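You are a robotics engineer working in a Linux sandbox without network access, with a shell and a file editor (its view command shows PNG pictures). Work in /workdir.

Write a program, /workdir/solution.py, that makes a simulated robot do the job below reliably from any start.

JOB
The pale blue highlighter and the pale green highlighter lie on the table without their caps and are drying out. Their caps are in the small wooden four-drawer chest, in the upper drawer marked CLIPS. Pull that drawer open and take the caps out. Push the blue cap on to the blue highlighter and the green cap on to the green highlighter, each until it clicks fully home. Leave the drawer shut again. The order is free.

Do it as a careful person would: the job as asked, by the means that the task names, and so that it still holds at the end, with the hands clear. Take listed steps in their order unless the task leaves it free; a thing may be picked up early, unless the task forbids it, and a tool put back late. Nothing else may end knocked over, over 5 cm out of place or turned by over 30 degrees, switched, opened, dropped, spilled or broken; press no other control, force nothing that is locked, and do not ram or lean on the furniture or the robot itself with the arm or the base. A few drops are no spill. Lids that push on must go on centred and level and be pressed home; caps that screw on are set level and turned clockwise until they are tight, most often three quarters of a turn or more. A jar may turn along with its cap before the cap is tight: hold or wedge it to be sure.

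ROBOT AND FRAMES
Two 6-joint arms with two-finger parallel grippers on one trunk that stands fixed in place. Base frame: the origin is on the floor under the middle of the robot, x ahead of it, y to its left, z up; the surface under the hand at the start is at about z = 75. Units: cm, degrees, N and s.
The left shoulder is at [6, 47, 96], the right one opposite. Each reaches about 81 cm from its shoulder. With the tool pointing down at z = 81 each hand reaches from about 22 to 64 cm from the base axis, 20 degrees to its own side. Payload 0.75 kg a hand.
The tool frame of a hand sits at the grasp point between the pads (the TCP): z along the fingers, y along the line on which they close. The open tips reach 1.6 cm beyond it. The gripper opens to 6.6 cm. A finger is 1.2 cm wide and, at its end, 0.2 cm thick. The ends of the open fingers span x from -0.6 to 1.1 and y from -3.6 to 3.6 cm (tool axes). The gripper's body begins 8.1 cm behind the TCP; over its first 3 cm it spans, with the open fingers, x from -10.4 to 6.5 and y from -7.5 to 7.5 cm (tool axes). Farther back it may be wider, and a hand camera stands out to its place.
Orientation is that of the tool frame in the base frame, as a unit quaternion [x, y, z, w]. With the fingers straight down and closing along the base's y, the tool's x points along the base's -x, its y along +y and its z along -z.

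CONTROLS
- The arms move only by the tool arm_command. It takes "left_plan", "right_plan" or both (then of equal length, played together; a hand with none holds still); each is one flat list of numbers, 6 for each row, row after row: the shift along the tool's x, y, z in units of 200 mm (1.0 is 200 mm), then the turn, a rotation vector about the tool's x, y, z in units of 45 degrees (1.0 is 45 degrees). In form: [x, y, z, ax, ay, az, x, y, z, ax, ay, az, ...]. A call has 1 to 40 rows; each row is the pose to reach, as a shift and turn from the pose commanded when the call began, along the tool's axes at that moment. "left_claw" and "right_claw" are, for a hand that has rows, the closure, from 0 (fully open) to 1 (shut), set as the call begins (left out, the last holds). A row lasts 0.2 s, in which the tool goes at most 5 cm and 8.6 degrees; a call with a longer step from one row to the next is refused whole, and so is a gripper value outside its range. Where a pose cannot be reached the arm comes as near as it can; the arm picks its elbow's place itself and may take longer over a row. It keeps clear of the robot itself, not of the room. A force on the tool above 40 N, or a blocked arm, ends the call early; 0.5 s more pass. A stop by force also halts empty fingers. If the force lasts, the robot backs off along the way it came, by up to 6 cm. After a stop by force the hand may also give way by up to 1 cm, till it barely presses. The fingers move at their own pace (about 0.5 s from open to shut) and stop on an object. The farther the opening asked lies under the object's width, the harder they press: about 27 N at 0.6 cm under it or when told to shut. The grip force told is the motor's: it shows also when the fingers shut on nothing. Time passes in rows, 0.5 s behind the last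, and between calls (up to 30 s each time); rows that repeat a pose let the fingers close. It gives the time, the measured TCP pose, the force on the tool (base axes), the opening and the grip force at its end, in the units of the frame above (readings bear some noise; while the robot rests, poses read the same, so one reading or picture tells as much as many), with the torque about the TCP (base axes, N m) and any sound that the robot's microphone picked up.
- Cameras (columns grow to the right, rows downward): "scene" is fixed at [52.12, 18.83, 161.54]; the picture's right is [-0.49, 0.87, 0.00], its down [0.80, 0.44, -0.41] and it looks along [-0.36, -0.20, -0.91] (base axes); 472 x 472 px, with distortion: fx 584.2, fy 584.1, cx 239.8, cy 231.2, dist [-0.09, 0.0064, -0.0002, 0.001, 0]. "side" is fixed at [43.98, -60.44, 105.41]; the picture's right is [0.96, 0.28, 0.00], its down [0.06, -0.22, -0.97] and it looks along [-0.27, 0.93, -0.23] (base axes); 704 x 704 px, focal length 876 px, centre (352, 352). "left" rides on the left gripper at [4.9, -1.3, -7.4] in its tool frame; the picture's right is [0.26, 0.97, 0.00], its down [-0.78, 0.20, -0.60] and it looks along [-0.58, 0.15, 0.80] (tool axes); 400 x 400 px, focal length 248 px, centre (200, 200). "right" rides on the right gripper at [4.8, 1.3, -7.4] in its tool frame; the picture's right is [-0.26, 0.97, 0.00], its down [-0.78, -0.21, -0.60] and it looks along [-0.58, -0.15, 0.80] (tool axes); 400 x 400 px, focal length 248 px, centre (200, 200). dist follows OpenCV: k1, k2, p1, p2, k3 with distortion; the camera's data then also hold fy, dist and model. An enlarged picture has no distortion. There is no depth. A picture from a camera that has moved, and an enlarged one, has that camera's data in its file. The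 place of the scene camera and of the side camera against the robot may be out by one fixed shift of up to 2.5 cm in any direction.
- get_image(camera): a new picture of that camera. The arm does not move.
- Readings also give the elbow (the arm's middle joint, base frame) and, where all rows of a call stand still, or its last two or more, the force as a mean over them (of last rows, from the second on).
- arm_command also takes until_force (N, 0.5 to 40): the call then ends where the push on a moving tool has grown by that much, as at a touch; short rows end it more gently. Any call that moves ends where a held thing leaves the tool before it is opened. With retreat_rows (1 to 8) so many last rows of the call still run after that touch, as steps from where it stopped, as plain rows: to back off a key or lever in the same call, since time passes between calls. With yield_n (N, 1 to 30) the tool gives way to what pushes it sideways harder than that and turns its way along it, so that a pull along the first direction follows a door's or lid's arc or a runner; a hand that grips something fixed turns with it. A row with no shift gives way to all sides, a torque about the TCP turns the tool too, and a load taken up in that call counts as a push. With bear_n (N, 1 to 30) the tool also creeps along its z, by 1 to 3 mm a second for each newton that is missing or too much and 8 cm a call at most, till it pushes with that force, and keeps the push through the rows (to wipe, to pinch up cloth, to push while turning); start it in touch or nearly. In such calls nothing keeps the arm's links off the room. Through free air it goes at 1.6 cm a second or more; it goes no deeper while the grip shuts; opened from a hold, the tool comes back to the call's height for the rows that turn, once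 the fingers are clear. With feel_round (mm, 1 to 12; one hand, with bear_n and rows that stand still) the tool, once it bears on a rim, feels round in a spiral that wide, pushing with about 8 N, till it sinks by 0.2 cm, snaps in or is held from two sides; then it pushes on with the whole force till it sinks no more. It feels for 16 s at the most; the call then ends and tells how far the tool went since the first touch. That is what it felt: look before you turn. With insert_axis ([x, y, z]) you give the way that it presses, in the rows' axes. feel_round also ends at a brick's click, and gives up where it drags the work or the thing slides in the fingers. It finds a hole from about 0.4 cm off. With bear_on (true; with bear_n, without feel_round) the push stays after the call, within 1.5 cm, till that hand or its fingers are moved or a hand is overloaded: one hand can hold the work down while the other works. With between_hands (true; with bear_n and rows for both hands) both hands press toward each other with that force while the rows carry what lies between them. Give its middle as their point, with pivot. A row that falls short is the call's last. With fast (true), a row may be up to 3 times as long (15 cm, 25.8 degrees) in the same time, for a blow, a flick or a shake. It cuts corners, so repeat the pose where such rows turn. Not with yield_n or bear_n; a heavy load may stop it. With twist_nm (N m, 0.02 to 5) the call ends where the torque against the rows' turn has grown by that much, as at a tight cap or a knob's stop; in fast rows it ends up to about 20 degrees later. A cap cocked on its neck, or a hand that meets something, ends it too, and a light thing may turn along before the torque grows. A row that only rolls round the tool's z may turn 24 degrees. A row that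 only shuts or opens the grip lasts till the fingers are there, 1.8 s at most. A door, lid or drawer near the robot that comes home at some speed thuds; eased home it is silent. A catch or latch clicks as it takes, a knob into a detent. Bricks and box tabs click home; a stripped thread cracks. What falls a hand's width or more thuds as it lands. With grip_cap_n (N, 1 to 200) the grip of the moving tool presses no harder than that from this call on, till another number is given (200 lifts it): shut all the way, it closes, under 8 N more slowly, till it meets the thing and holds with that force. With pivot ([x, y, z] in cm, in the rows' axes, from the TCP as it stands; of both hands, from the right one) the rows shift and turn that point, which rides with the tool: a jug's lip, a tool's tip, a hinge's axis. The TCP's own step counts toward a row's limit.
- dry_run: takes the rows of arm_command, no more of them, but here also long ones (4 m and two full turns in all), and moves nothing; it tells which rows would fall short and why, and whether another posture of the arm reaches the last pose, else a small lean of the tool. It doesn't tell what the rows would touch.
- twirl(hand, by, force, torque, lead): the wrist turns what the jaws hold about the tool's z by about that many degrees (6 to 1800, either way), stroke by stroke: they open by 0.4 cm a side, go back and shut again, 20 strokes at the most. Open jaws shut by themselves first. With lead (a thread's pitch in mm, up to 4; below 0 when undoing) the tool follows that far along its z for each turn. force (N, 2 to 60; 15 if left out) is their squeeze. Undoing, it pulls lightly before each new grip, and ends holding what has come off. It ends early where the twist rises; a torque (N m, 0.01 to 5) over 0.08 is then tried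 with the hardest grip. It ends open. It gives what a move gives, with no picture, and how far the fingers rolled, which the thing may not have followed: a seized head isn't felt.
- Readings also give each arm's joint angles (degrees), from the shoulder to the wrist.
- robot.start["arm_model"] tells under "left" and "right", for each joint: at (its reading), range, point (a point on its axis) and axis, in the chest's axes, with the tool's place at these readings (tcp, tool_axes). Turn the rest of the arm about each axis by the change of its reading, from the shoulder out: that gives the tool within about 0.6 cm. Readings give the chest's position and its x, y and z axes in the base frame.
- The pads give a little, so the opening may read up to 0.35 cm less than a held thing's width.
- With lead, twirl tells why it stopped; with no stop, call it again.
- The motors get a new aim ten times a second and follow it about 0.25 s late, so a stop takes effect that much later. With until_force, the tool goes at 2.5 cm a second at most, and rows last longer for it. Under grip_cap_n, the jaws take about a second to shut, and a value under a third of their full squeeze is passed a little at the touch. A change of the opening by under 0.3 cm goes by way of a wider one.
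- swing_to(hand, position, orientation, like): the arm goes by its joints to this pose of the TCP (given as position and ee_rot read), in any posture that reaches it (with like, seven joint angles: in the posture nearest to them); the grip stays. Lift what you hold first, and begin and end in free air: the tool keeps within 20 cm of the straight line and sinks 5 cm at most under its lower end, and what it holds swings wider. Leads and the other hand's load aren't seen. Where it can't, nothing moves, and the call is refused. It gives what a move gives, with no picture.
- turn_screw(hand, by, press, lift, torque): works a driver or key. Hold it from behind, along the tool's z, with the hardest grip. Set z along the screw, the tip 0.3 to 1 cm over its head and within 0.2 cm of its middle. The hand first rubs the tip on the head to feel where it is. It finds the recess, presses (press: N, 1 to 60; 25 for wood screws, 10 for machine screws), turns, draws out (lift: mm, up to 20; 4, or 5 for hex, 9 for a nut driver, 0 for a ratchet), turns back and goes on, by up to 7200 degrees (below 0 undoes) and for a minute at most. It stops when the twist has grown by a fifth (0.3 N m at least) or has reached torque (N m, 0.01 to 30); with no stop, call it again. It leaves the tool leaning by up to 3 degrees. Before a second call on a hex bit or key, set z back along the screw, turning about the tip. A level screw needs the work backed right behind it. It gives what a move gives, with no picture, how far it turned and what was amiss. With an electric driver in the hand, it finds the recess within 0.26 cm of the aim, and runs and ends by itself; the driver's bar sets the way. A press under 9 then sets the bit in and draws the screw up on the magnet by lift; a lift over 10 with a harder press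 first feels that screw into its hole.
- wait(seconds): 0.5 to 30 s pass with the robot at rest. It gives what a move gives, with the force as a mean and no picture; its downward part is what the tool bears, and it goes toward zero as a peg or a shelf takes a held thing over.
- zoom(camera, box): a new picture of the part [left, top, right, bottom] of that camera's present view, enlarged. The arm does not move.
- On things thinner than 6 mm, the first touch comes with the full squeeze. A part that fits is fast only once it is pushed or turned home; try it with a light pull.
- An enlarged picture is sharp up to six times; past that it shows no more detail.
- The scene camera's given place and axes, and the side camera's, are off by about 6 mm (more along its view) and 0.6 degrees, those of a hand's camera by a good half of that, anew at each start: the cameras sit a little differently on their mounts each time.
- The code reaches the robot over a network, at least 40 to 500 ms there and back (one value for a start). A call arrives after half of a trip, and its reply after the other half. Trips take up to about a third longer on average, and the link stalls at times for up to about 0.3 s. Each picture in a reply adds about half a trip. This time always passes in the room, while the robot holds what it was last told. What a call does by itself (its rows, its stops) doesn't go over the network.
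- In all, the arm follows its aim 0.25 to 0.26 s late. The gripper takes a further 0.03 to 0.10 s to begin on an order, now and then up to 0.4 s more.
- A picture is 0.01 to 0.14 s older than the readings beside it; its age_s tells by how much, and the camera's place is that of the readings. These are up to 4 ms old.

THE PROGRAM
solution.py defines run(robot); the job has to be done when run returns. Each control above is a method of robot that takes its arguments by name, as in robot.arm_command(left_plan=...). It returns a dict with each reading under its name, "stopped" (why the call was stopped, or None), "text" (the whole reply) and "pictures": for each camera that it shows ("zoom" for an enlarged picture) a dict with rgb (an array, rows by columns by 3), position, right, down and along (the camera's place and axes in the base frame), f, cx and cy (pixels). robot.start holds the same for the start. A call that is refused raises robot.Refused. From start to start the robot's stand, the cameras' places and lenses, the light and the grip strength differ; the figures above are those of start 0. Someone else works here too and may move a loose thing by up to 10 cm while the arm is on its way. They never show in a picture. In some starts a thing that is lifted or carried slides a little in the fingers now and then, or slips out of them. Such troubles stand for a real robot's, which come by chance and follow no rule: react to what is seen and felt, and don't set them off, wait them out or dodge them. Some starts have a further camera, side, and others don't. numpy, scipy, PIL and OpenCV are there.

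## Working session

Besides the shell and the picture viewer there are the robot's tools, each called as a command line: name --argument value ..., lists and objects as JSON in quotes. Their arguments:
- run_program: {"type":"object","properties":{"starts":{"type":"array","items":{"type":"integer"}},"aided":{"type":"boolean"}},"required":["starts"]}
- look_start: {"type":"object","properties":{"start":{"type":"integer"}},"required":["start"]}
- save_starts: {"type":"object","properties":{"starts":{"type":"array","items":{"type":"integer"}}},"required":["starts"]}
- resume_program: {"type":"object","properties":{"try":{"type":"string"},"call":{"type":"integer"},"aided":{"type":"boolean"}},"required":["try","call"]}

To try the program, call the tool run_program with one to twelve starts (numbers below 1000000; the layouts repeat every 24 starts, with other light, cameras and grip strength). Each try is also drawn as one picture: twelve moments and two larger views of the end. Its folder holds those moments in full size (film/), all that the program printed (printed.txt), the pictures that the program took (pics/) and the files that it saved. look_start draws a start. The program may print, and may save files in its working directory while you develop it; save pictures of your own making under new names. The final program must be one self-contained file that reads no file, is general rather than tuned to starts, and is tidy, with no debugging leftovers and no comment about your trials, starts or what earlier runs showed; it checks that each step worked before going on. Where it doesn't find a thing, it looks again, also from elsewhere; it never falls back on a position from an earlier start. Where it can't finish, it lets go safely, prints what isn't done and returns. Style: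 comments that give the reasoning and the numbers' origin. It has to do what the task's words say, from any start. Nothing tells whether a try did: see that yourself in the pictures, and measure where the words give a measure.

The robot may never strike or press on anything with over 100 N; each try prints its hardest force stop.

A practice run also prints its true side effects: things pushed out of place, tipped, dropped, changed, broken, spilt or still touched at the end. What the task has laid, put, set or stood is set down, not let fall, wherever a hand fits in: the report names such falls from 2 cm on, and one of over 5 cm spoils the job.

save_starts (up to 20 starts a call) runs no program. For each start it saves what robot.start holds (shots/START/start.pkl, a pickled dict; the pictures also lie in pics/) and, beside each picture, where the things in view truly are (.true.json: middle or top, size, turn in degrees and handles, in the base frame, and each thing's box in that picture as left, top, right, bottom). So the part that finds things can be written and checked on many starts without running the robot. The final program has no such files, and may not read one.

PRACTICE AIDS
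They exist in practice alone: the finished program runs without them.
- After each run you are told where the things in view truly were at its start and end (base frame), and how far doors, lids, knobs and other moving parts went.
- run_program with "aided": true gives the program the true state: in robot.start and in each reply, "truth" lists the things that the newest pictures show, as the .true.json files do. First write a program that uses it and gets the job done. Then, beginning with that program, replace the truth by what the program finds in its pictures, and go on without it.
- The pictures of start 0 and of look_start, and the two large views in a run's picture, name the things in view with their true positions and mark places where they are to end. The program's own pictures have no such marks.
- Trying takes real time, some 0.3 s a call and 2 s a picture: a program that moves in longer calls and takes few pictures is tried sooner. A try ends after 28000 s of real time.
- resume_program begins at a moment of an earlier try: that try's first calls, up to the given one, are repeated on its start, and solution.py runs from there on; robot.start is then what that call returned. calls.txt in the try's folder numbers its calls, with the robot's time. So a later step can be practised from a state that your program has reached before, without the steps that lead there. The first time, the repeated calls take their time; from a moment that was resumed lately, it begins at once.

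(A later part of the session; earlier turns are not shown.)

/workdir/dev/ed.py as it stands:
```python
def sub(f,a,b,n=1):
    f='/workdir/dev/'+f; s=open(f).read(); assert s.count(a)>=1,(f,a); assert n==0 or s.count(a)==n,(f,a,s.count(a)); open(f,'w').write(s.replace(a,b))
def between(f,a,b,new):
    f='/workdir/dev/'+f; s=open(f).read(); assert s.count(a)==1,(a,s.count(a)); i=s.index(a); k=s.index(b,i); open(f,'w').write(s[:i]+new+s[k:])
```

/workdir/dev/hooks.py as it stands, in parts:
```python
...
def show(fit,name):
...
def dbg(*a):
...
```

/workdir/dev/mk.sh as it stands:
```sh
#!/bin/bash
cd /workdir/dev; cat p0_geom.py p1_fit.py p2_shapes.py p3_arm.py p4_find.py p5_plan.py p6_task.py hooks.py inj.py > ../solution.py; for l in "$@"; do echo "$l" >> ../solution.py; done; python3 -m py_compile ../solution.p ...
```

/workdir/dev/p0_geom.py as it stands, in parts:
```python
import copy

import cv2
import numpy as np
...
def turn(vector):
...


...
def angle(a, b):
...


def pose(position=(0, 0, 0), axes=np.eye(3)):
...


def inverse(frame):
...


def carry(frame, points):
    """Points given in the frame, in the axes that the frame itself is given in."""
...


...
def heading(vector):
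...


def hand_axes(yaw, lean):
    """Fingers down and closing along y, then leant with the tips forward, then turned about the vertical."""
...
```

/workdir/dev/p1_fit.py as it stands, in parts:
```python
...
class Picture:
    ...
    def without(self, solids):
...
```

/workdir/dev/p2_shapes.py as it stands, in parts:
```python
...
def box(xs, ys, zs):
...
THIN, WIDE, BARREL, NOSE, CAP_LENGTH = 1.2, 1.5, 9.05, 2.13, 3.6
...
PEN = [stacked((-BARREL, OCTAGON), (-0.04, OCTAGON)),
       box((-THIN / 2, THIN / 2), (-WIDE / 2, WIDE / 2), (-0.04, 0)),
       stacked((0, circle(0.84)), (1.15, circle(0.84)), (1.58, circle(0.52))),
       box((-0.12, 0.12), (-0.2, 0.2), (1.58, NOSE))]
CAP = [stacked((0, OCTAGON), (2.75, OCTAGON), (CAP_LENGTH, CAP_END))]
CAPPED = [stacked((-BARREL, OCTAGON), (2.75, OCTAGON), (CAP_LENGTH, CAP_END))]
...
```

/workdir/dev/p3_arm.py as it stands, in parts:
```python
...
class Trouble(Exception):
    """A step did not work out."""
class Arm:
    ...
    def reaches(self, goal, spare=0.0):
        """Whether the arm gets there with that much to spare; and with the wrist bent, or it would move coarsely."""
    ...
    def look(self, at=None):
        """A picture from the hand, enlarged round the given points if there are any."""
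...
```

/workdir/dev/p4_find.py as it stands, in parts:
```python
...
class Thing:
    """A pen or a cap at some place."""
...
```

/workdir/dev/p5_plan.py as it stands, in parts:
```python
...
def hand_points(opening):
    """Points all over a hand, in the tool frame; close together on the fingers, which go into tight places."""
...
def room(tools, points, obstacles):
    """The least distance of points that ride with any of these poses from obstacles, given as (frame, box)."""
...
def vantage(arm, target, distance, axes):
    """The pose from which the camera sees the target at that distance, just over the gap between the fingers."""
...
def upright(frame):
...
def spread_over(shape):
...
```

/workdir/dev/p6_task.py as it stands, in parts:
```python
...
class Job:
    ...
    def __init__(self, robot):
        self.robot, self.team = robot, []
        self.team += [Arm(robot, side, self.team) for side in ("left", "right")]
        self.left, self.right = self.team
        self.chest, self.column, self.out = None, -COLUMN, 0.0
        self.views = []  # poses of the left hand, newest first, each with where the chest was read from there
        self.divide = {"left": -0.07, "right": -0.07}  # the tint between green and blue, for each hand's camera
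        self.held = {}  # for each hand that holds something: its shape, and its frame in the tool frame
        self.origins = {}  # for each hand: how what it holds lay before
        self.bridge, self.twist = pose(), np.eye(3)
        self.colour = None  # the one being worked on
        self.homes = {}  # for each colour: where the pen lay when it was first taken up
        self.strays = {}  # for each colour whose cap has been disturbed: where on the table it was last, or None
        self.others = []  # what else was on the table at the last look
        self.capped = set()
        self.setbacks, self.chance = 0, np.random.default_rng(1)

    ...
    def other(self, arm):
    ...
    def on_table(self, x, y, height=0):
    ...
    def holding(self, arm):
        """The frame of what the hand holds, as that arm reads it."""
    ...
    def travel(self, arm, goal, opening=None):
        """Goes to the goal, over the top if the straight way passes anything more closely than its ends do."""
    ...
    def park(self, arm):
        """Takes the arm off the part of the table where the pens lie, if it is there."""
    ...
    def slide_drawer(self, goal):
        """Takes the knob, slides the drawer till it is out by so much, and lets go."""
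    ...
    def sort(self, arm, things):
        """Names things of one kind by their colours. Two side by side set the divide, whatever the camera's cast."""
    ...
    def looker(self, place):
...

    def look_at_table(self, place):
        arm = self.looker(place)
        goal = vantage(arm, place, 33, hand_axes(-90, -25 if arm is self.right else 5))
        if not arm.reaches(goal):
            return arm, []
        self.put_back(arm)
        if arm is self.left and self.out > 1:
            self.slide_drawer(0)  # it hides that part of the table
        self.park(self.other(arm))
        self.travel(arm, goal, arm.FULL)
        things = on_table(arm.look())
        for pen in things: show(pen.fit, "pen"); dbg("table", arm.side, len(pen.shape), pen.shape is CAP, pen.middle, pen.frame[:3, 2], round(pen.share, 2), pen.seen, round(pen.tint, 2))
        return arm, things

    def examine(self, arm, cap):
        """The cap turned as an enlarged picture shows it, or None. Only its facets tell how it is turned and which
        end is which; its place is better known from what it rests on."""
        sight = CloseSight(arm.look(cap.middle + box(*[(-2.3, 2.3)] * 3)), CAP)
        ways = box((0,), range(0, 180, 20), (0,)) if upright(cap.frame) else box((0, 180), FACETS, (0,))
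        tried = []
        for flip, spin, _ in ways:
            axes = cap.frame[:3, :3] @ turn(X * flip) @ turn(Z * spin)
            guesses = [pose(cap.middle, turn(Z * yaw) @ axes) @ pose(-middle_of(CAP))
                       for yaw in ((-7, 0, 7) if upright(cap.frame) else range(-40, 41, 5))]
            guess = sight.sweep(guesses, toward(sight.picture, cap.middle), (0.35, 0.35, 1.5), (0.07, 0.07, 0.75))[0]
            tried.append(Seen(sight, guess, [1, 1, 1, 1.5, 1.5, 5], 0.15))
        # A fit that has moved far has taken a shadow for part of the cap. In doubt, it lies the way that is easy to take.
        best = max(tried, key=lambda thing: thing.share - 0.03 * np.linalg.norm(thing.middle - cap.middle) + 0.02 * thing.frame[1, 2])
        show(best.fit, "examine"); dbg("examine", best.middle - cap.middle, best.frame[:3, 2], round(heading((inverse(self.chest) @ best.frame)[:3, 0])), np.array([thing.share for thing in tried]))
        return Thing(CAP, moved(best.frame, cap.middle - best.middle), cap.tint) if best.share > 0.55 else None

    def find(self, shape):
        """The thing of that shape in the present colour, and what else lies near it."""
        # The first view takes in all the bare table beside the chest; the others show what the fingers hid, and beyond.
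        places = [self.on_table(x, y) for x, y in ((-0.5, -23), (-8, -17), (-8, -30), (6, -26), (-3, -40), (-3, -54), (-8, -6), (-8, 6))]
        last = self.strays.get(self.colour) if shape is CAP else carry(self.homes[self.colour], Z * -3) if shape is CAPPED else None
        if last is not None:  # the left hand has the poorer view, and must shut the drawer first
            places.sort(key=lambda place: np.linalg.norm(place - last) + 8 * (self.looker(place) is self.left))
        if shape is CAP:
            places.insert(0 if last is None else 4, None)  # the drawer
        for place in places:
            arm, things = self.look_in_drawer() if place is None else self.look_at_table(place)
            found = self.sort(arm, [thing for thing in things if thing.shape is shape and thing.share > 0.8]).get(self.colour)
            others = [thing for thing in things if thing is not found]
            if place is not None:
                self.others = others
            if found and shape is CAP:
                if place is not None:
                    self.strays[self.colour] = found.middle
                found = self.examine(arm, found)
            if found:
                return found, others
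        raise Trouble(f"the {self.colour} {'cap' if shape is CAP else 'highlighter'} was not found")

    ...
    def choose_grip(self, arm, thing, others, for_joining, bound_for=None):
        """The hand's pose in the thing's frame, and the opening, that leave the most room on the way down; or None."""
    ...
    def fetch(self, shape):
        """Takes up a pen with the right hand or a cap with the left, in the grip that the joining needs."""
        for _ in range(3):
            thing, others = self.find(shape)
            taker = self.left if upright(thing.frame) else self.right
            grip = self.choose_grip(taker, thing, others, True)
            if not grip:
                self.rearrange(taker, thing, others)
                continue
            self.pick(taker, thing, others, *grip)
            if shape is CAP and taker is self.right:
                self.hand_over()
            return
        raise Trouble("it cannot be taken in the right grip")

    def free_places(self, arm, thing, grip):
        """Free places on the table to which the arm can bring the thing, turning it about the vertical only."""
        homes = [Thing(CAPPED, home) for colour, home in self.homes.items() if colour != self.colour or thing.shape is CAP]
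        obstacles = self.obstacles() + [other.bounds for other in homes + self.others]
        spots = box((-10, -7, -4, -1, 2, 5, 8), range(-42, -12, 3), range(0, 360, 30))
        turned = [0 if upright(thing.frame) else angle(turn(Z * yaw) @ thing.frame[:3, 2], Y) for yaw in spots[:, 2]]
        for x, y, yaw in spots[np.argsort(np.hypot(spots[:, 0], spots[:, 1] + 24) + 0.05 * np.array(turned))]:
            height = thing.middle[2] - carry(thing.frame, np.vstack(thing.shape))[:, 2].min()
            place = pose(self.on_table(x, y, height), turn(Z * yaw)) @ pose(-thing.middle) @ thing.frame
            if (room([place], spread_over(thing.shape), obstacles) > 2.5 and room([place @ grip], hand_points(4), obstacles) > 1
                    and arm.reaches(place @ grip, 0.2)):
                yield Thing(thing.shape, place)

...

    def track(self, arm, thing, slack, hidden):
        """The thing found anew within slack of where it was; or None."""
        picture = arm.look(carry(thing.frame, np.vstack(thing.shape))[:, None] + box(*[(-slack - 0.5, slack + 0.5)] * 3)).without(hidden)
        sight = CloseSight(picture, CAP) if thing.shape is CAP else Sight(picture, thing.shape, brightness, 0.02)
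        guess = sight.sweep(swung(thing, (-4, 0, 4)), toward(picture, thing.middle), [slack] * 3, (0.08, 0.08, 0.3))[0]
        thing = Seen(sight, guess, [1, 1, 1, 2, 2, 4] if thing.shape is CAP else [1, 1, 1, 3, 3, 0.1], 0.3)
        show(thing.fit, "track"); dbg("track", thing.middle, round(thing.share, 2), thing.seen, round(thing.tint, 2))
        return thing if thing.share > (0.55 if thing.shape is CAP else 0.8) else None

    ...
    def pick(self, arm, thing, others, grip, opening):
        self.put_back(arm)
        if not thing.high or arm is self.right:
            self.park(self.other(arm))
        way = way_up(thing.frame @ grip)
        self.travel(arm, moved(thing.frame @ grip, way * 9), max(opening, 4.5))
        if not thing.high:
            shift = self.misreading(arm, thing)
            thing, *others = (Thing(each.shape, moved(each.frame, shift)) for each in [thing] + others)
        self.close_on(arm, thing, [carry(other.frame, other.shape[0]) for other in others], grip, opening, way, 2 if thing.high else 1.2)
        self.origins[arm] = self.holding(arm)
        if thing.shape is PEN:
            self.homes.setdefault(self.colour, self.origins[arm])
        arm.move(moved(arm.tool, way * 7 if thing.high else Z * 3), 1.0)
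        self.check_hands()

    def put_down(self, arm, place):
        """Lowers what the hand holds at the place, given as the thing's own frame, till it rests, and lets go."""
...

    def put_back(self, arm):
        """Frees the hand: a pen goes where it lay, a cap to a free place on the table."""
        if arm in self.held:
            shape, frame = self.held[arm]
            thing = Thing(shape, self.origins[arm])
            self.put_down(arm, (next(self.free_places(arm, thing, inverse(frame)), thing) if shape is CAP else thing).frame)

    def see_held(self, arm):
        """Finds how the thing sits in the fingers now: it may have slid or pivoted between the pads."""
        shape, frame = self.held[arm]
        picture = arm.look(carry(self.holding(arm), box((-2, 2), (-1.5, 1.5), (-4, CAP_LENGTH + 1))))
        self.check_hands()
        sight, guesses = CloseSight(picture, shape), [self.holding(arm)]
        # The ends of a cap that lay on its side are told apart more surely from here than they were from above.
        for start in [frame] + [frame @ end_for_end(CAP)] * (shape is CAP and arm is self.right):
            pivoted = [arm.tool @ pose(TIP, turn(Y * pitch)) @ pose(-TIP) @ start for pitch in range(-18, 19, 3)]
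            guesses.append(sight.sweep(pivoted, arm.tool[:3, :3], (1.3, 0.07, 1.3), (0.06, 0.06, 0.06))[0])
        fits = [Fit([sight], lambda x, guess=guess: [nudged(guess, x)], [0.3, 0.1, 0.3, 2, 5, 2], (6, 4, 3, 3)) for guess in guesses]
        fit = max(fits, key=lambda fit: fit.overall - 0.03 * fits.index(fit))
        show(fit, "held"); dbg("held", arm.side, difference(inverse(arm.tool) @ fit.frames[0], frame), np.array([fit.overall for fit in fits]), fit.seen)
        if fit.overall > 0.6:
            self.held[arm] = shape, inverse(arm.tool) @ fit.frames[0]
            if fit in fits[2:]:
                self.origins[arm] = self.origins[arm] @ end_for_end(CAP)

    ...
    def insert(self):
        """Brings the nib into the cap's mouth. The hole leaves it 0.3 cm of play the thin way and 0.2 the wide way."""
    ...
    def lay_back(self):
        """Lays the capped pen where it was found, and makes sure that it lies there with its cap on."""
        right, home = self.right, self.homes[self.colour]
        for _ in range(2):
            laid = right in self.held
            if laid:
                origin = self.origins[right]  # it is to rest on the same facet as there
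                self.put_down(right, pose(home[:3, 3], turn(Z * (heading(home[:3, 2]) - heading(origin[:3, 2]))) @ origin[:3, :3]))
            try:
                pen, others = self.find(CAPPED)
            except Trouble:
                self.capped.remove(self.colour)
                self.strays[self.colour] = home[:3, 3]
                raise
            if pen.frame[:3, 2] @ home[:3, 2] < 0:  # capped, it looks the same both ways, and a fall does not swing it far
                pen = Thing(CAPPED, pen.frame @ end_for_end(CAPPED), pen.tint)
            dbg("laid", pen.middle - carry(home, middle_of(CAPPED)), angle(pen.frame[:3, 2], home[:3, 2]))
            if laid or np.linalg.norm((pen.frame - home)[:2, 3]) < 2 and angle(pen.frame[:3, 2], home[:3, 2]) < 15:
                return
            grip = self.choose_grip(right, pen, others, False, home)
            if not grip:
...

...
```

```bash
cd /workdir/dev; cat > /tmp/e.py <<'EOF'
import sys; sys.path.insert(0,'/workdir/dev')
from ed import *
between('p6_task.py','    def look_at_table(self, place):','    def examine(', '''    def survey(self, arm, place):
        """What lies on the table round that place."""
        self.park(self.other(arm))
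        self.travel(arm, self.overlook(arm, place), None if arm in self.held else arm.FULL)
        load = [carry(self.holding(arm), solid) for solid in self.held[arm][0]] if arm in self.held else []
        things = on_table(arm.look().without(load))
        for pen in things: show(pen.fit, "pen"); dbg("table", arm.side, len(pen.shape), pen.shape is CAP, pen.middle, pen.frame[:3, 2], round(pen.share, 2), pen.seen, round(pen.tint, 2))
        return things

    def look_at_table(self, place):
        arm = self.looker(place)
        if not arm.reaches(self.overlook(arm, place)):
            return arm, []
        self.put_back(arm)
        if arm is self.left and self.out > 1:
            self.slide_drawer(0)  # it hides that part of the table
        return arm, self.survey(arm, place)

''')
sub('p6_task.py','''    def survey(self, arm, place):''','''    def overlook(self, arm, place):
        return vantage(arm, place, 33, hand_axes(-90, -25 if arm is self.right else 5))

    def survey(self, arm, place):''')
sub('p6_task.py','''            found = self.sort(arm, [thing for thing in things if thing.shape is shape and thing.share > 0.8]).get(self.colour)
''','''            least = 0.9 if shape is CAP and place is not None else 0.8  # many a small patch on the table nearly fits a cap
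            found = self.sort(arm, [thing for thing in things if thing.shape is shape and thing.share > least]).get(self.colour)
''')
between('p6_task.py','    def free_places(self, arm, thing, grip):','    def track(', '''    def is_free(self, place):
        """Whether a thing put there is clear of the others, which were seen from afar and may be misread by 4 cm."""
        return room([place.frame], spread_over(place.shape), [other.bounds for other in self.others]) > 4

    def free_places(self, arm, thing, grip):
        """Free places on the table to which the arm can bring the thing, turning it about the vertical only."""
        homes = [Thing(CAPPED, home) for colour, home in self.homes.items() if colour != self.colour or thing.shape is CAP]
        obstacles = self.obstacles() + [home.bounds for home in homes]
        height = thing.middle[2] - carry(thing.frame, np.vstack(thing.shape))[:, 2].min()
        spots = box((-10, -7, -4, -1, 2, 5, 8), range(-42, -12, 3), range(0, 360, 30))
        turned = [0 if upright(thing.frame) else angle(turn(Z * yaw) @ thing.frame[:3, 2], Y) for yaw in spots[:, 2]]
        for x, y, yaw in spots[np.argsort(np.hypot(spots[:, 0], spots[:, 1] + 24) + 0.05 * np.array(turned))]:
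            place = Thing(thing.shape, pose(self.on_table(x, y, height), turn(Z * yaw)) @ pose(-thing.middle) @ thing.frame)
            if (self.is_free(place) and room([place.frame], spread_over(thing.shape), obstacles) > 2.5
                    and room([place.frame @ grip], hand_points(4), obstacles) > 1 and arm.reaches(place.frame @ grip, 0.2)):
                yield place

    def rearrange(self, taker, thing, others):
        """Moves a thing that has come to lie awkwardly to where the taker can get it, with whichever hand can do so;
        if not yet in the right grip, then in one that lets it move the thing again."""
        for helper in (self.right, self.left) if not thing.high else (self.left, self.right):
            grip = self.choose_grip(helper, thing, others, False)
            places = list(islice(self.free_places(helper, thing, grip[0]), 60)) if grip else []
            for for_joining, place in product((True,) if helper is taker else (True, False), places):
                if self.choose_grip(taker, place, self.others, for_joining):
                    dbg("station", carry(inverse(self.chest), place.middle), place.frame[:3, 2], for_joining)
                    self.pick(helper, thing, others, *grip)
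                    return self.put_down(helper, place.frame @ grip[0] @ self.held[helper][1])
        if self.out < 1 or thing.high:
            raise Trouble("there is no room for the fingers")
        self.slide_drawer(0)

''')
between('p6_task.py','    def put_back(self, arm):','    def see_held(', '''    def put_back(self, arm):
        """Frees the hand: a pen goes where it lay, unless a cap has fallen there; a cap goes to a free place."""
        if arm in self.held:
            shape, frame = self.held[arm]
            place = Thing(shape, self.origins[arm])
            if shape is PEN and self.colour in self.strays:
                self.others = self.survey(arm, place.middle - Y * 12)  # so that the place shows beyond the nib
            if shape is CAP or not self.is_free(place):
                place = next(self.free_places(arm, place, inverse(frame)), place)
            self.put_down(arm, place.frame)

''')
sub('p0_geom.py','import copy\n','import copy\nfrom itertools import islice, product\n')
sub('p6_task.py','''        for _ in range(3):
            thing, others = self.find(shape)''','''        for _ in range(4):
            thing, others = self.find(shape)''')
EOF
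python3 /tmp/e.py; ./mk.sh '_inject("greet","left")'
```

```text
1812 ../solution.py
```

```bash
cd /workdir/dev; cat > /tmp/e.py <<'EOF'
import sys; sys.path.insert(0,'/workdir/dev')
from ed import *
sub('p6_task.py','''                self.put_down(right, pose(home[:3, 3], turn(Z * (heading(home[:3, 2]) - heading(origin[:3, 2]))) @ origin[:3, :3]))
''','''                place = pose(home[:3, 3], turn(Z * (heading(home[:3, 2]) - heading(origin[:3, 2]))) @ origin[:3, :3])
                if self.out > 1 and room([place @ inverse(self.held[right][1])], hand_points(WIDE), self.obstacles()) < 2:
                    self.slide_drawer(0)
                self.put_down(right, place)
''')
sub('p6_task.py','''            self.homes.setdefault(self.colour, self.origins[arm])
''','''            self.homes.setdefault(self.colour, self.origins[arm] @ pose(Z * (NOSE - CAP_LENGTH)))
''')
sub('p6_task.py','''# for each colour: where the pen lay when it was first taken up''','''# for each colour: where the pen is to lie in the end, with its cap ending where its nib did''')
EOF
python3 /tmp/e.py; ./mk.sh '_inject("greet","left")'
```

```text
1815 ../solution.py
```

run_program --starts '[2,4,3,13,6,7]' --aided true

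```text
start 2: the program ran to its end; ended at 791 s after 482 calls; force stops 0; side effects: none; picture: runs/029_start2/film.png
truly, at the start (base frame, cm): clips drawer middle [49.7, 10.7, 85.0], slid to 0.03 (shut 0.0, open 11.0); highlighter middle [38.0, -9.3, 75.6], turned -90.0 degrees; highlighter middle [48.0, -9.3, 75.6], turned -90.0 degrees; dial middle [51.0, 22.2, 94.8], turned to 0.0 degrees (shut 0.0, open 355.0); timer middle [51.0, 22.2, 91.7], turned -90.0 degrees; trinket dish middle [51.0, 11.8, 91.2], turned -90.0 degrees; tapes drawer middle [49.7, 22.9, 85.0], slid to 0.04 (shut 0.0, open 11.0); desk chest middle [51.0, 16.7, 82.5], turned -90.0 degrees; erasers drawer middle [49.8, 22.8, 77.8], slid to 0.0 (shut 0.0, open 11.0); badges drawer middle [49.8, 10.6, 77.8], slid to 0.0 (shut 0.0, open 11.0); zebra bookmark middle [63.3, -12.1, 76.5], turned -90.0 degrees; wrapped craft mat middle [63.1, -23.9, 75.1], turned -91.0 degrees; bird bookmark middle [65.2, -6.5, 76.5], turned -90.0 degrees; glitter pen middle [66.8, -19.2, 75.6], turned 180.0 degrees; wrapped notebook middle [67.4, -10.1, 75.8], turned -90.0 degrees; bear sticky note pack middle [62.6, -33.0, 75.2], turned -90.0 degrees
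truly, at the end (base frame, cm): clips drawer middle [49.9, 10.5, 85.0], slid to 0.0 (shut 0.0, open 11.0); highlighter middle [38.2, -10.6, 75.6], turned 6.0 degrees; highlighter middle [49.4, -10.7, 75.6], turned 7.0 degrees; trinket dish middle [51.0, 11.6, 91.2], turned -89.0 degrees; timer middle [50.9, 22.1, 91.7], turned -89.0 degrees; dial middle [50.9, 22.1, 94.8], turned to 0.0 degrees (shut 0.0, open 355.0); desk chest middle [51.0, 16.6, 82.5], turned -89.0 degrees; tapes drawer middle [49.7, 22.7, 85.0], slid to 0.04 (shut 0.0, open 11.0); badges drawer middle [49.9, 10.5, 77.8], slid to 0.01 (shut 0.0, open 11.0); erasers drawer middle [49.7, 22.7, 77.8], slid to 0.02 (shut 0.0, open 11.0); highlighter cap middle [37.5, -5.3, 75.6], turned -171.0 degrees; highlighter cap middle [48.8, -5.4, 75.6], turned 7.0 degrees; zebra bookmark middle [63.3, -12.1, 76.5], turned -90.0 degrees; bird bookmark middle [65.2, -6.5, 76.5], turned -90.0 degrees; wrapped notebook middle [67.4, -10.1, 75.8], turned -90.0 degrees; glitter pen middle [66.8, -19.2, 75.6], turned 180.0 degrees
truly, parts that move: clips drawer slides from 0 (shut) to 110 (open) mm: 0.3 at the start, -0 to 110 on the way, 0 at the end; dial turns from 0 (shut) to 355 (open) degrees: 0 at the start, 0 to 0 on the way, 0 at the end; tapes drawer slides from 0 (shut) to 110 (open) mm: 0.4 at the start, 0.4 to 0.5 on the way, 0.4 at the end; erasers drawer slides from 0 (shut) to 110 (open) mm: 0 at the start, 0 to 0.2 on the way, 0.2 at the end; badges drawer slides from 0 (shut) to 110 (open) mm: 0 at the start, 0 to 0.1 on the way, 0.1 at the end
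Setback: it slipped out of the left hand.
Setback: the blue cap was not found.
Both caps are on and the drawer is shut.

start 4: the program ran to its end; ended at 1017 s after 638 calls; force stops 0; side effects: none; picture: runs/029_start4/film.png
truly, at the start (base frame, cm): clips drawer middle [44.8, 10.6, 85.0], slid to 0.03 (shut 0.0, open 11.0); highlighter middle [33.0, -9.4, 75.6], turned -90.0 degrees; highlighter middle [43.0, -9.4, 75.6], turned -90.0 degrees; dial middle [46.0, 22.2, 94.8], turned to 0.0 degrees (shut 0.0, open 355.0); timer middle [46.0, 22.2, 91.7], turned -90.0 degrees; trinket dish middle [46.0, 11.7, 91.2], turned -90.0 degrees; tapes drawer middle [44.8, 22.8, 85.0], slid to 0.04 (shut 0.0, open 11.0); desk chest middle [46.0, 16.7, 82.5], turned -90.0 degrees; zebra bookmark middle [58.3, -12.2, 76.5], turned -90.0 degrees; wrapped craft mat middle [58.1, -23.9, 75.1], turned -91.0 degrees; erasers drawer middle [44.8, 22.8, 77.8], slid to 0.0 (shut 0.0, open 11.0); bird bookmark middle [60.2, -6.6, 76.5], turned -90.0 degrees; glitter pen middle [61.8, -19.2, 75.6], turned 180.0 degrees; wrapped notebook middle [62.4, -10.1, 75.8], turned -90.0 degrees; badges drawer middle [44.8, 10.6, 77.8], slid to 0.0 (shut 0.0, open 11.0); pencil middle [64.2, -18.2, 75.4], turned -180.0 degrees
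truly, at the end (base frame, cm): clips drawer middle [44.6, 10.7, 85.0], slid to 0.0 (shut 0.0, open 11.0); highlighter middle [33.0, -10.8, 75.6], turned -1.0 degrees; highlighter middle [43.8, -10.7, 75.7], turned 179.0 degrees; trinket dish middle [45.8, 11.8, 91.2], turned -91.0 degrees; timer middle [46.0, 22.3, 91.7], turned -91.0 degrees; dial middle [46.0, 22.3, 94.8], turned to 0.0 degrees (shut 0.0, open 355.0); desk chest middle [45.9, 16.8, 82.5], turned -91.0 degrees; badges drawer middle [44.6, 10.7, 77.8], slid to 0.06 (shut 0.0, open 11.0); tapes drawer middle [44.8, 22.9, 85.0], slid to 0.01 (shut 0.0, open 11.0); erasers drawer middle [44.9, 22.9, 77.8], slid to 0.0 (shut 0.0, open 11.0); highlighter cap middle [33.1, -5.4, 75.6], turned -1.0 degrees; highlighter cap middle [43.9, -5.3, 75.7], turned -1.0 degrees; zebra bookmark middle [58.3, -12.2, 76.5], turned -90.0 degrees; bird bookmark middle [60.2, -6.6, 76.5], turned -90.0 degrees; wrapped notebook middle [62.4, -10.1, 75.8], turned -90.0 degrees; wrapped craft mat middle [58.1, -23.9, 75.1], turned -91.0 degrees
truly, parts that move: clips drawer slides from 0 (shut) to 110 (open) mm: 0.3 at the start, -0 to 110 on the way, 0 at the end; dial turns from 0 (shut) to 355 (open) degrees: 0 at the start, 0 to 0 on the way, 0 at the end; tapes drawer slides from 0 (shut) to 110 (open) mm: 0.4 at the start, 0.1 to 0.4 on the way, 0.1 at the end; erasers drawer slides from 0 (shut) to 110 (open) mm: 0 at the start, 0 to 0 on the way, 0 at the end; badges drawer slides from 0 (shut) to 110 (open) mm: 0 at the start, 0 to 0.6 on the way, 0.6 at the end
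Setback: it slipped out of the left hand.
Setback: it is no longer where it was seen.
Setback: it is no longer where it was seen.
Setback: the fingers missed it.
Setback: a pose is out of the right arm's reach.
Setback: the cap was taken up the wrong way round.
Setback: it slipped out of the right hand.
Setback: it slipped out of the right hand.
Setback: the cameras have lost sight of pen or cap.
Setback: the cameras have lost sight of pen or cap.
Setback: the cameras have lost sight of pen or cap.
Setback: the cameras have lost sight of pen or cap.
Both caps are on and the drawer is shut.

start 3: the program ran to its end; ended at 682 s after 432 calls; force stops 0; side effects: highlighter blue/cap tipped; picture: runs/029_start3/film.png
truly, at the start (base frame, cm): clips drawer middle [44.8, 5.6, 85.0], slid to 0.03 (shut 0.0, open 11.0); highlighter middle [33.0, -14.4, 75.6], turned -90.0 degrees; highlighter middle [43.0, -14.4, 75.6], turned -90.0 degrees; dial middle [46.0, 17.2, 94.8], turned to 0.0 degrees (shut 0.0, open 355.0); timer middle [46.0, 17.2, 91.7], turned -90.0 degrees; trinket dish middle [46.0, 6.7, 91.2], turned -90.0 degrees; tapes drawer middle [44.7, 17.8, 85.0], slid to 0.04 (shut 0.0, open 11.0); desk chest middle [46.0, 11.7, 82.5], turned -90.0 degrees; erasers drawer middle [44.8, 17.8, 77.8], slid to 0.0 (shut 0.0, open 11.0); badges drawer middle [44.8, 5.6, 77.8], slid to 0.0 (shut 0.0, open 11.0); zebra bookmark middle [58.3, -17.2, 76.5], turned -90.0 degrees; bird bookmark middle [60.2, -11.6, 76.5], turned -90.0 degrees; wrapped craft mat middle [58.1, -28.9, 75.1], turned -91.0 degrees; glitter pen middle [61.8, -24.2, 75.6], turned 180.0 degrees; wrapped notebook middle [62.4, -15.1, 75.8], turned -90.0 degrees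; pencil middle [64.2, -23.2, 75.4], turned -180.0 degrees
truly, at the end (base frame, cm): clips drawer middle [44.9, 5.4, 85.0], slid to 0.0 (shut 0.0, open 11.0); highlighter middle [32.8, -14.4, 75.6], turned -91.0 degrees; highlighter middle [42.9, -15.5, 75.6], turned 0.0 degrees; trinket dish middle [46.0, 6.5, 91.2], turned -89.0 degrees; timer middle [45.9, 17.0, 91.7], turned -89.0 degrees; dial middle [45.9, 17.0, 94.8], turned to 0.0 degrees (shut 0.0, open 355.0); desk chest middle [46.0, 11.5, 82.5], turned -89.0 degrees; tapes drawer middle [44.7, 17.6, 85.0], slid to 0.03 (shut 0.0, open 11.0); badges drawer middle [44.9, 5.4, 77.8], slid to 0.02 (shut 0.0, open 11.0); erasers drawer middle [44.7, 17.6, 77.8], slid to 0.0 (shut 0.0, open 11.0); highlighter cap middle [43.0, -10.1, 75.6], turned 0.0 degrees; zebra bookmark middle [58.3, -17.2, 76.5], turned -90.0 degrees; bird bookmark middle [60.2, -11.6, 76.5], turned -90.0 degrees; wrapped notebook middle [62.4, -15.1, 75.8], turned -90.0 degrees; glitter pen middle [61.8, -24.2, 75.6], turned 180.0 degrees; wrapped craft mat middle [58.1, -28.9, 75.1], turned -91.0 degrees
truly, parts that move: clips drawer slides from 0 (shut) to 110 (open) mm: 0.3 at the start, -0 to 109.5 on the way, 0 at the end; dial turns from 0 (shut) to 355 (open) degrees: 0 at the start, 0 to 0 on the way, 0 at the end; tapes drawer slides from 0 (shut) to 110 (open) mm: 0.4 at the start, 0.3 to 0.4 on the way, 0.3 at the end; erasers drawer slides from 0 (shut) to 110 (open) mm: 0 at the start, 0 to 0.2 on the way, 0 at the end; badges drawer slides from 0 (shut) to 110 (open) mm: 0 at the start, 0 to 0.2 on the way, 0.2 at the end
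Setback: it slipped out of the left hand.
Setback: it is no longer where it was seen.
Setback: there is no room for the fingers.
Setback: there is no room for the fingers.
Setback: it no longer lies as it was seen.
Setback: it is no longer where it was seen.
Setback: it is no longer where it was seen.
Setback: there is no room for the fingers.
Setback: there is no room for the fingers.
Setback: there is no room for the fingers.
Not done: the blue highlighter is not capped.

start 13: the program ran to its end; ended at 717 s after 382 calls; force stops 0; side effects: highlighter blue/cap tipped; picture: runs/029_start13/film.png
truly, at the start (base frame, cm): clips drawer middle [44.8, 5.6, 85.0], slid to 0.03 (shut 0.0, open 11.0); highlighter middle [33.0, -14.4, 75.6], turned -90.0 degrees; highlighter middle [43.0, -14.4, 75.6], turned -90.0 degrees; dial middle [46.0, 17.2, 94.8], turned to 0.0 degrees (shut 0.0, open 355.0); timer middle [46.0, 17.2, 91.7], turned -90.0 degrees; trinket dish middle [46.0, 6.7, 91.2], turned -90.0 degrees; tapes drawer middle [44.7, 17.8, 85.0], slid to 0.04 (shut 0.0, open 11.0); desk chest middle [46.0, 11.7, 82.5], turned -90.0 degrees; erasers drawer middle [44.8, 17.8, 77.8], slid to 0.0 (shut 0.0, open 11.0); badges drawer middle [44.8, 5.6, 77.8], slid to 0.0 (shut 0.0, open 11.0); zebra bookmark middle [58.3, -17.2, 76.5], turned -90.0 degrees; bird bookmark middle [60.2, -11.6, 76.5], turned -90.0 degrees; wrapped craft mat middle [58.1, -28.9, 75.1], turned -91.0 degrees; tape dispenser middle [66.0, 11.5, 78.6], turned -4.0 degrees; wrapped notebook middle [62.4, -15.1, 75.8], turned -90.0 degrees; glitter pen middle [61.8, -24.2, 75.6], turned 180.0 degrees
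truly, at the end (base frame, cm): clips drawer middle [44.8, 5.6, 85.0], slid to 0.0 (shut 0.0, open 11.0); highlighter middle [32.7, -14.2, 75.6], turned -85.0 degrees; highlighter middle [42.7, -15.5, 75.6], turned 2.0 degrees; trinket dish middle [46.0, 6.7, 91.2], turned -90.0 degrees; timer middle [46.0, 17.2, 91.7], turned -90.0 degrees; dial middle [45.9, 17.2, 94.8], turned to 0.0 degrees (shut 0.0, open 355.0); desk chest middle [46.0, 11.7, 82.5], turned -90.0 degrees; tapes drawer middle [44.8, 17.8, 85.0], slid to 0.02 (shut 0.0, open 11.0); badges drawer middle [44.8, 5.6, 77.8], slid to 0.02 (shut 0.0, open 11.0); highlighter cap middle [27.8, -3.0, 75.6], turned 173.0 degrees; erasers drawer middle [44.8, 17.8, 77.8], slid to 0.0 (shut 0.0, open 11.0); highlighter cap middle [42.4, -10.2, 75.6], turned 3.0 degrees; zebra bookmark middle [58.3, -17.2, 76.5], turned -90.0 degrees; bird bookmark middle [60.2, -11.6, 76.5], turned -90.0 degrees; wrapped notebook middle [62.4, -15.1, 75.8], turned -90.0 degrees; glitter pen middle [61.8, -24.2, 75.6], turned 180.0 degrees
truly, parts that move: clips drawer slides from 0 (shut) to 110 (open) mm: 0.3 at the start, -0 to 110 on the way, 0 at the end; dial turns from 0 (shut) to 355 (open) degrees: 0 at the start, 0 to 0 on the way, 0 at the end; tapes drawer slides from 0 (shut) to 110 (open) mm: 0.4 at the start, 0.2 to 0.4 on the way, 0.2 at the end; erasers drawer slides from 0 (shut) to 110 (open) mm: 0 at the start, 0 to 0 on the way, 0 at the end; badges drawer slides from 0 (shut) to 110 (open) mm: 0 at the start, 0 to 0.2 on the way, 0.2 at the end
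Setback: it slipped out of the left hand.
Setback: there is no room for the fingers.
Setback: there is no room for the fingers.
Setback: there is no room for the fingers.
Setback: there is no room for the fingers.
Setback: there is no room for the fingers.
Setback: there is no room for the fingers.
Setback: there is no room for the fingers.
Setback: there is no room for the fingers.
Setback: there is no room for the fingers.
Not done: the blue highlighter is not capped.

start 6: the program ran to its end; ended at 544 s after 387 calls; force stops 0; side effects: none; picture: runs/029_start6/film.png
truly, at the start (base frame, cm): clips drawer middle [39.8, 10.6, 85.0], slid to 0.03 (shut 0.0, open 11.0); highlighter middle [28.0, -9.4, 75.6], turned -90.0 degrees; highlighter middle [38.0, -9.4, 75.6], turned -90.0 degrees; dial middle [41.0, 22.2, 94.8], turned to 0.0 degrees (shut 0.0, open 355.0); timer middle [41.0, 22.2, 91.7], turned -90.0 degrees; trinket dish middle [41.0, 11.7, 91.2], turned -90.0 degrees; tapes drawer middle [39.8, 22.8, 85.0], slid to 0.04 (shut 0.0, open 11.0); desk chest middle [41.0, 16.7, 82.5], turned -90.0 degrees; erasers drawer middle [39.8, 22.8, 77.8], slid to 0.0 (shut 0.0, open 11.0); badges drawer middle [39.8, 10.6, 77.8], slid to 0.0 (shut 0.0, open 11.0); tape dispenser middle [61.0, 16.5, 78.6], turned -4.0 degrees; rubber stamp middle [50.0, 49.0, 78.9], turned -90.0 degrees; zebra bookmark middle [53.3, -12.2, 76.5], turned -90.0 degrees; bird bookmark middle [55.2, -6.6, 76.5], turned -90.0 degrees; ink pad middle [70.0, 26.6, 75.8], turned -90.0 degrees; wrapped craft mat middle [53.1, -23.9, 75.1], turned -91.0 degrees
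truly, at the end (base frame, cm): clips drawer middle [39.7, 10.6, 85.0], slid to 0.0 (shut 0.0, open 11.0); highlighter middle [28.1, -10.7, 75.6], turned -1.0 degrees; highlighter middle [38.1, -10.8, 75.6], turned -1.0 degrees; trinket dish middle [40.9, 11.7, 91.2], turned -90.0 degrees; timer middle [40.9, 22.2, 91.7], turned -90.0 degrees; dial middle [40.9, 22.2, 94.8], turned to 0.0 degrees (shut 0.0, open 355.0); desk chest middle [40.9, 16.7, 82.5], turned -90.0 degrees; tapes drawer middle [39.7, 22.8, 85.0], slid to 0.04 (shut 0.0, open 11.0); badges drawer middle [39.7, 10.6, 77.8], slid to 0.01 (shut 0.0, open 11.0); erasers drawer middle [39.8, 22.8, 77.8], slid to 0.0 (shut 0.0, open 11.0); highlighter cap middle [28.2, -5.3, 75.6], turned -1.0 degrees; zebra bookmark middle [53.3, -12.2, 76.5], turned -90.0 degrees; highlighter cap middle [38.1, -5.4, 75.6], turned 0.0 degrees; bird bookmark middle [55.2, -6.6, 76.5], turned -90.0 degrees; wrapped notebook middle [57.4, -10.1, 75.8], turned -90.0 degrees; glitter pen middle [56.8, -19.2, 75.6], turned 180.0 degrees
truly, parts that move: clips drawer slides from 0 (shut) to 110 (open) mm: 0.3 at the start, -0 to 110 on the way, 0 at the end; dial turns from 0 (shut) to 355 (open) degrees: 0 at the start, 0 to 0 on the way, 0 at the end; tapes drawer slides from 0 (shut) to 110 (open) mm: 0.4 at the start, 0.4 to 0.5 on the way, 0.4 at the end; erasers drawer slides from 0 (shut) to 110 (open) mm: 0 at the start, 0 to 0 on the way, 0 at the end; badges drawer slides from 0 (shut) to 110 (open) mm: 0 at the start, 0 to 0.1 on the way, 0.1 at the end
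Setback: it slipped out of the left hand.
Both caps are on and the drawer is shut.

start 7: the program ran to its end; ended at 440 s after 279 calls; force stops 0; side effects: highlighter blue/cap tipped; highlighter blue/cap is still touched; highlighter blue/cap does not stay where it was left; picture: runs/029_start7/film.png
truly, at the start (base frame, cm): clips drawer middle [49.8, 10.6, 85.0], slid to 0.03 (shut 0.0, open 11.0); highlighter middle [38.0, -9.4, 75.6], turned -90.0 degrees; highlighter middle [48.0, -9.4, 75.6], turned -90.0 degrees; dial middle [51.0, 22.2, 94.8], turned to 0.0 degrees (shut 0.0, open 355.0); timer middle [51.0, 22.2, 91.7], turned -90.0 degrees; trinket dish middle [51.0, 11.7, 91.2], turned -90.0 degrees; tapes drawer middle [49.8, 22.8, 85.0], slid to 0.04 (shut 0.0, open 11.0); desk chest middle [51.0, 16.7, 82.5], turned -90.0 degrees; erasers drawer middle [49.8, 22.8, 77.8], slid to 0.0 (shut 0.0, open 11.0); badges drawer middle [49.8, 10.6, 77.8], slid to 0.0 (shut 0.0, open 11.0); zebra bookmark middle [63.3, -12.2, 76.5], turned -90.0 degrees; bird bookmark middle [65.2, -6.6, 76.5], turned -90.0 degrees; tape dispenser middle [71.0, 16.5, 78.6], turned -4.0 degrees; wrapped craft mat middle [63.1, -23.9, 75.1], turned -91.0 degrees; wrapped notebook middle [67.4, -10.1, 75.8], turned -90.0 degrees; glitter pen middle [66.8, -19.2, 75.6], turned 180.0 degrees
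truly, at the end (base frame, cm): clips drawer middle [49.8, 10.6, 85.0], slid to 0.0 (shut 0.0, open 11.0); highlighter middle [37.8, -9.5, 75.6], turned -17.0 degrees; highlighter middle [48.7, -9.0, 75.6], turned 2.0 degrees; highlighter cap middle [33.1, -7.5, 87.2], turned -24.0 degrees; trinket dish middle [50.9, 11.7, 91.2], turned -90.0 degrees; badges drawer middle [49.8, 10.6, 77.8], slid to 0.0 (shut 0.0, open 11.0); desk chest middle [50.9, 16.7, 82.5], turned -90.0 degrees; tapes drawer middle [49.7, 22.8, 85.0], slid to 0.05 (shut 0.0, open 11.0); timer middle [50.9, 22.2, 91.7], turned -90.0 degrees; zebra bookmark middle [63.3, -12.2, 76.5], turned -90.0 degrees; dial middle [50.9, 22.2, 94.8], turned to 0.0 degrees (shut 0.0, open 355.0); bird bookmark middle [65.2, -6.6, 76.5], turned -90.0 degrees; erasers drawer middle [49.7, 22.8, 77.8], slid to 0.01 (shut 0.0, open 11.0); wrapped craft mat middle [63.1, -23.9, 75.1], turned -91.0 degrees; wrapped notebook middle [67.4, -10.1, 75.8], turned -90.0 degrees; bear sticky note pack middle [62.6, -33.0, 75.2], turned -90.0 degrees
truly, parts that move: clips drawer slides from 0 (shut) to 110 (open) mm: 0.3 at the start, -0 to 108.7 on the way, 0 at the end; dial turns from 0 (shut) to 355 (open) degrees: 0 at the start, 0 to 0 on the way, 0 at the end; tapes drawer slides from 0 (shut) to 110 (open) mm: 0.4 at the start, 0.4 to 0.5 on the way, 0.5 at the end; erasers drawer slides from 0 (shut) to 110 (open) mm: 0 at the start, 0 to 0.1 on the way, 0.1 at the end; badges drawer slides from 0 (shut) to 110 (open) mm: 0 at the start, 0 to 0 on the way, 0 at the end
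Setback: it slipped out of the left hand.
Setback: it slipped out of the right hand.
Setback: the blue cap was not found.
Setback: there is no free way for the left arm.
Setback: there is no free way for the left arm.
Setback: there is no free way for the left arm.
Setback: there is no free way for the left arm.
Setback: there is no free way for the left arm.
Setback: there is no free way for the left arm.
Setback: there is no free way for the left arm.
Setback: there is no free way for the right arm.
Setback: there is no free way for the right arm.
Setback: there is no free way for the right arm.
Not done: the blue highlighter is not capped; the green highlighter is not capped; no place was found to set down what is held.
```

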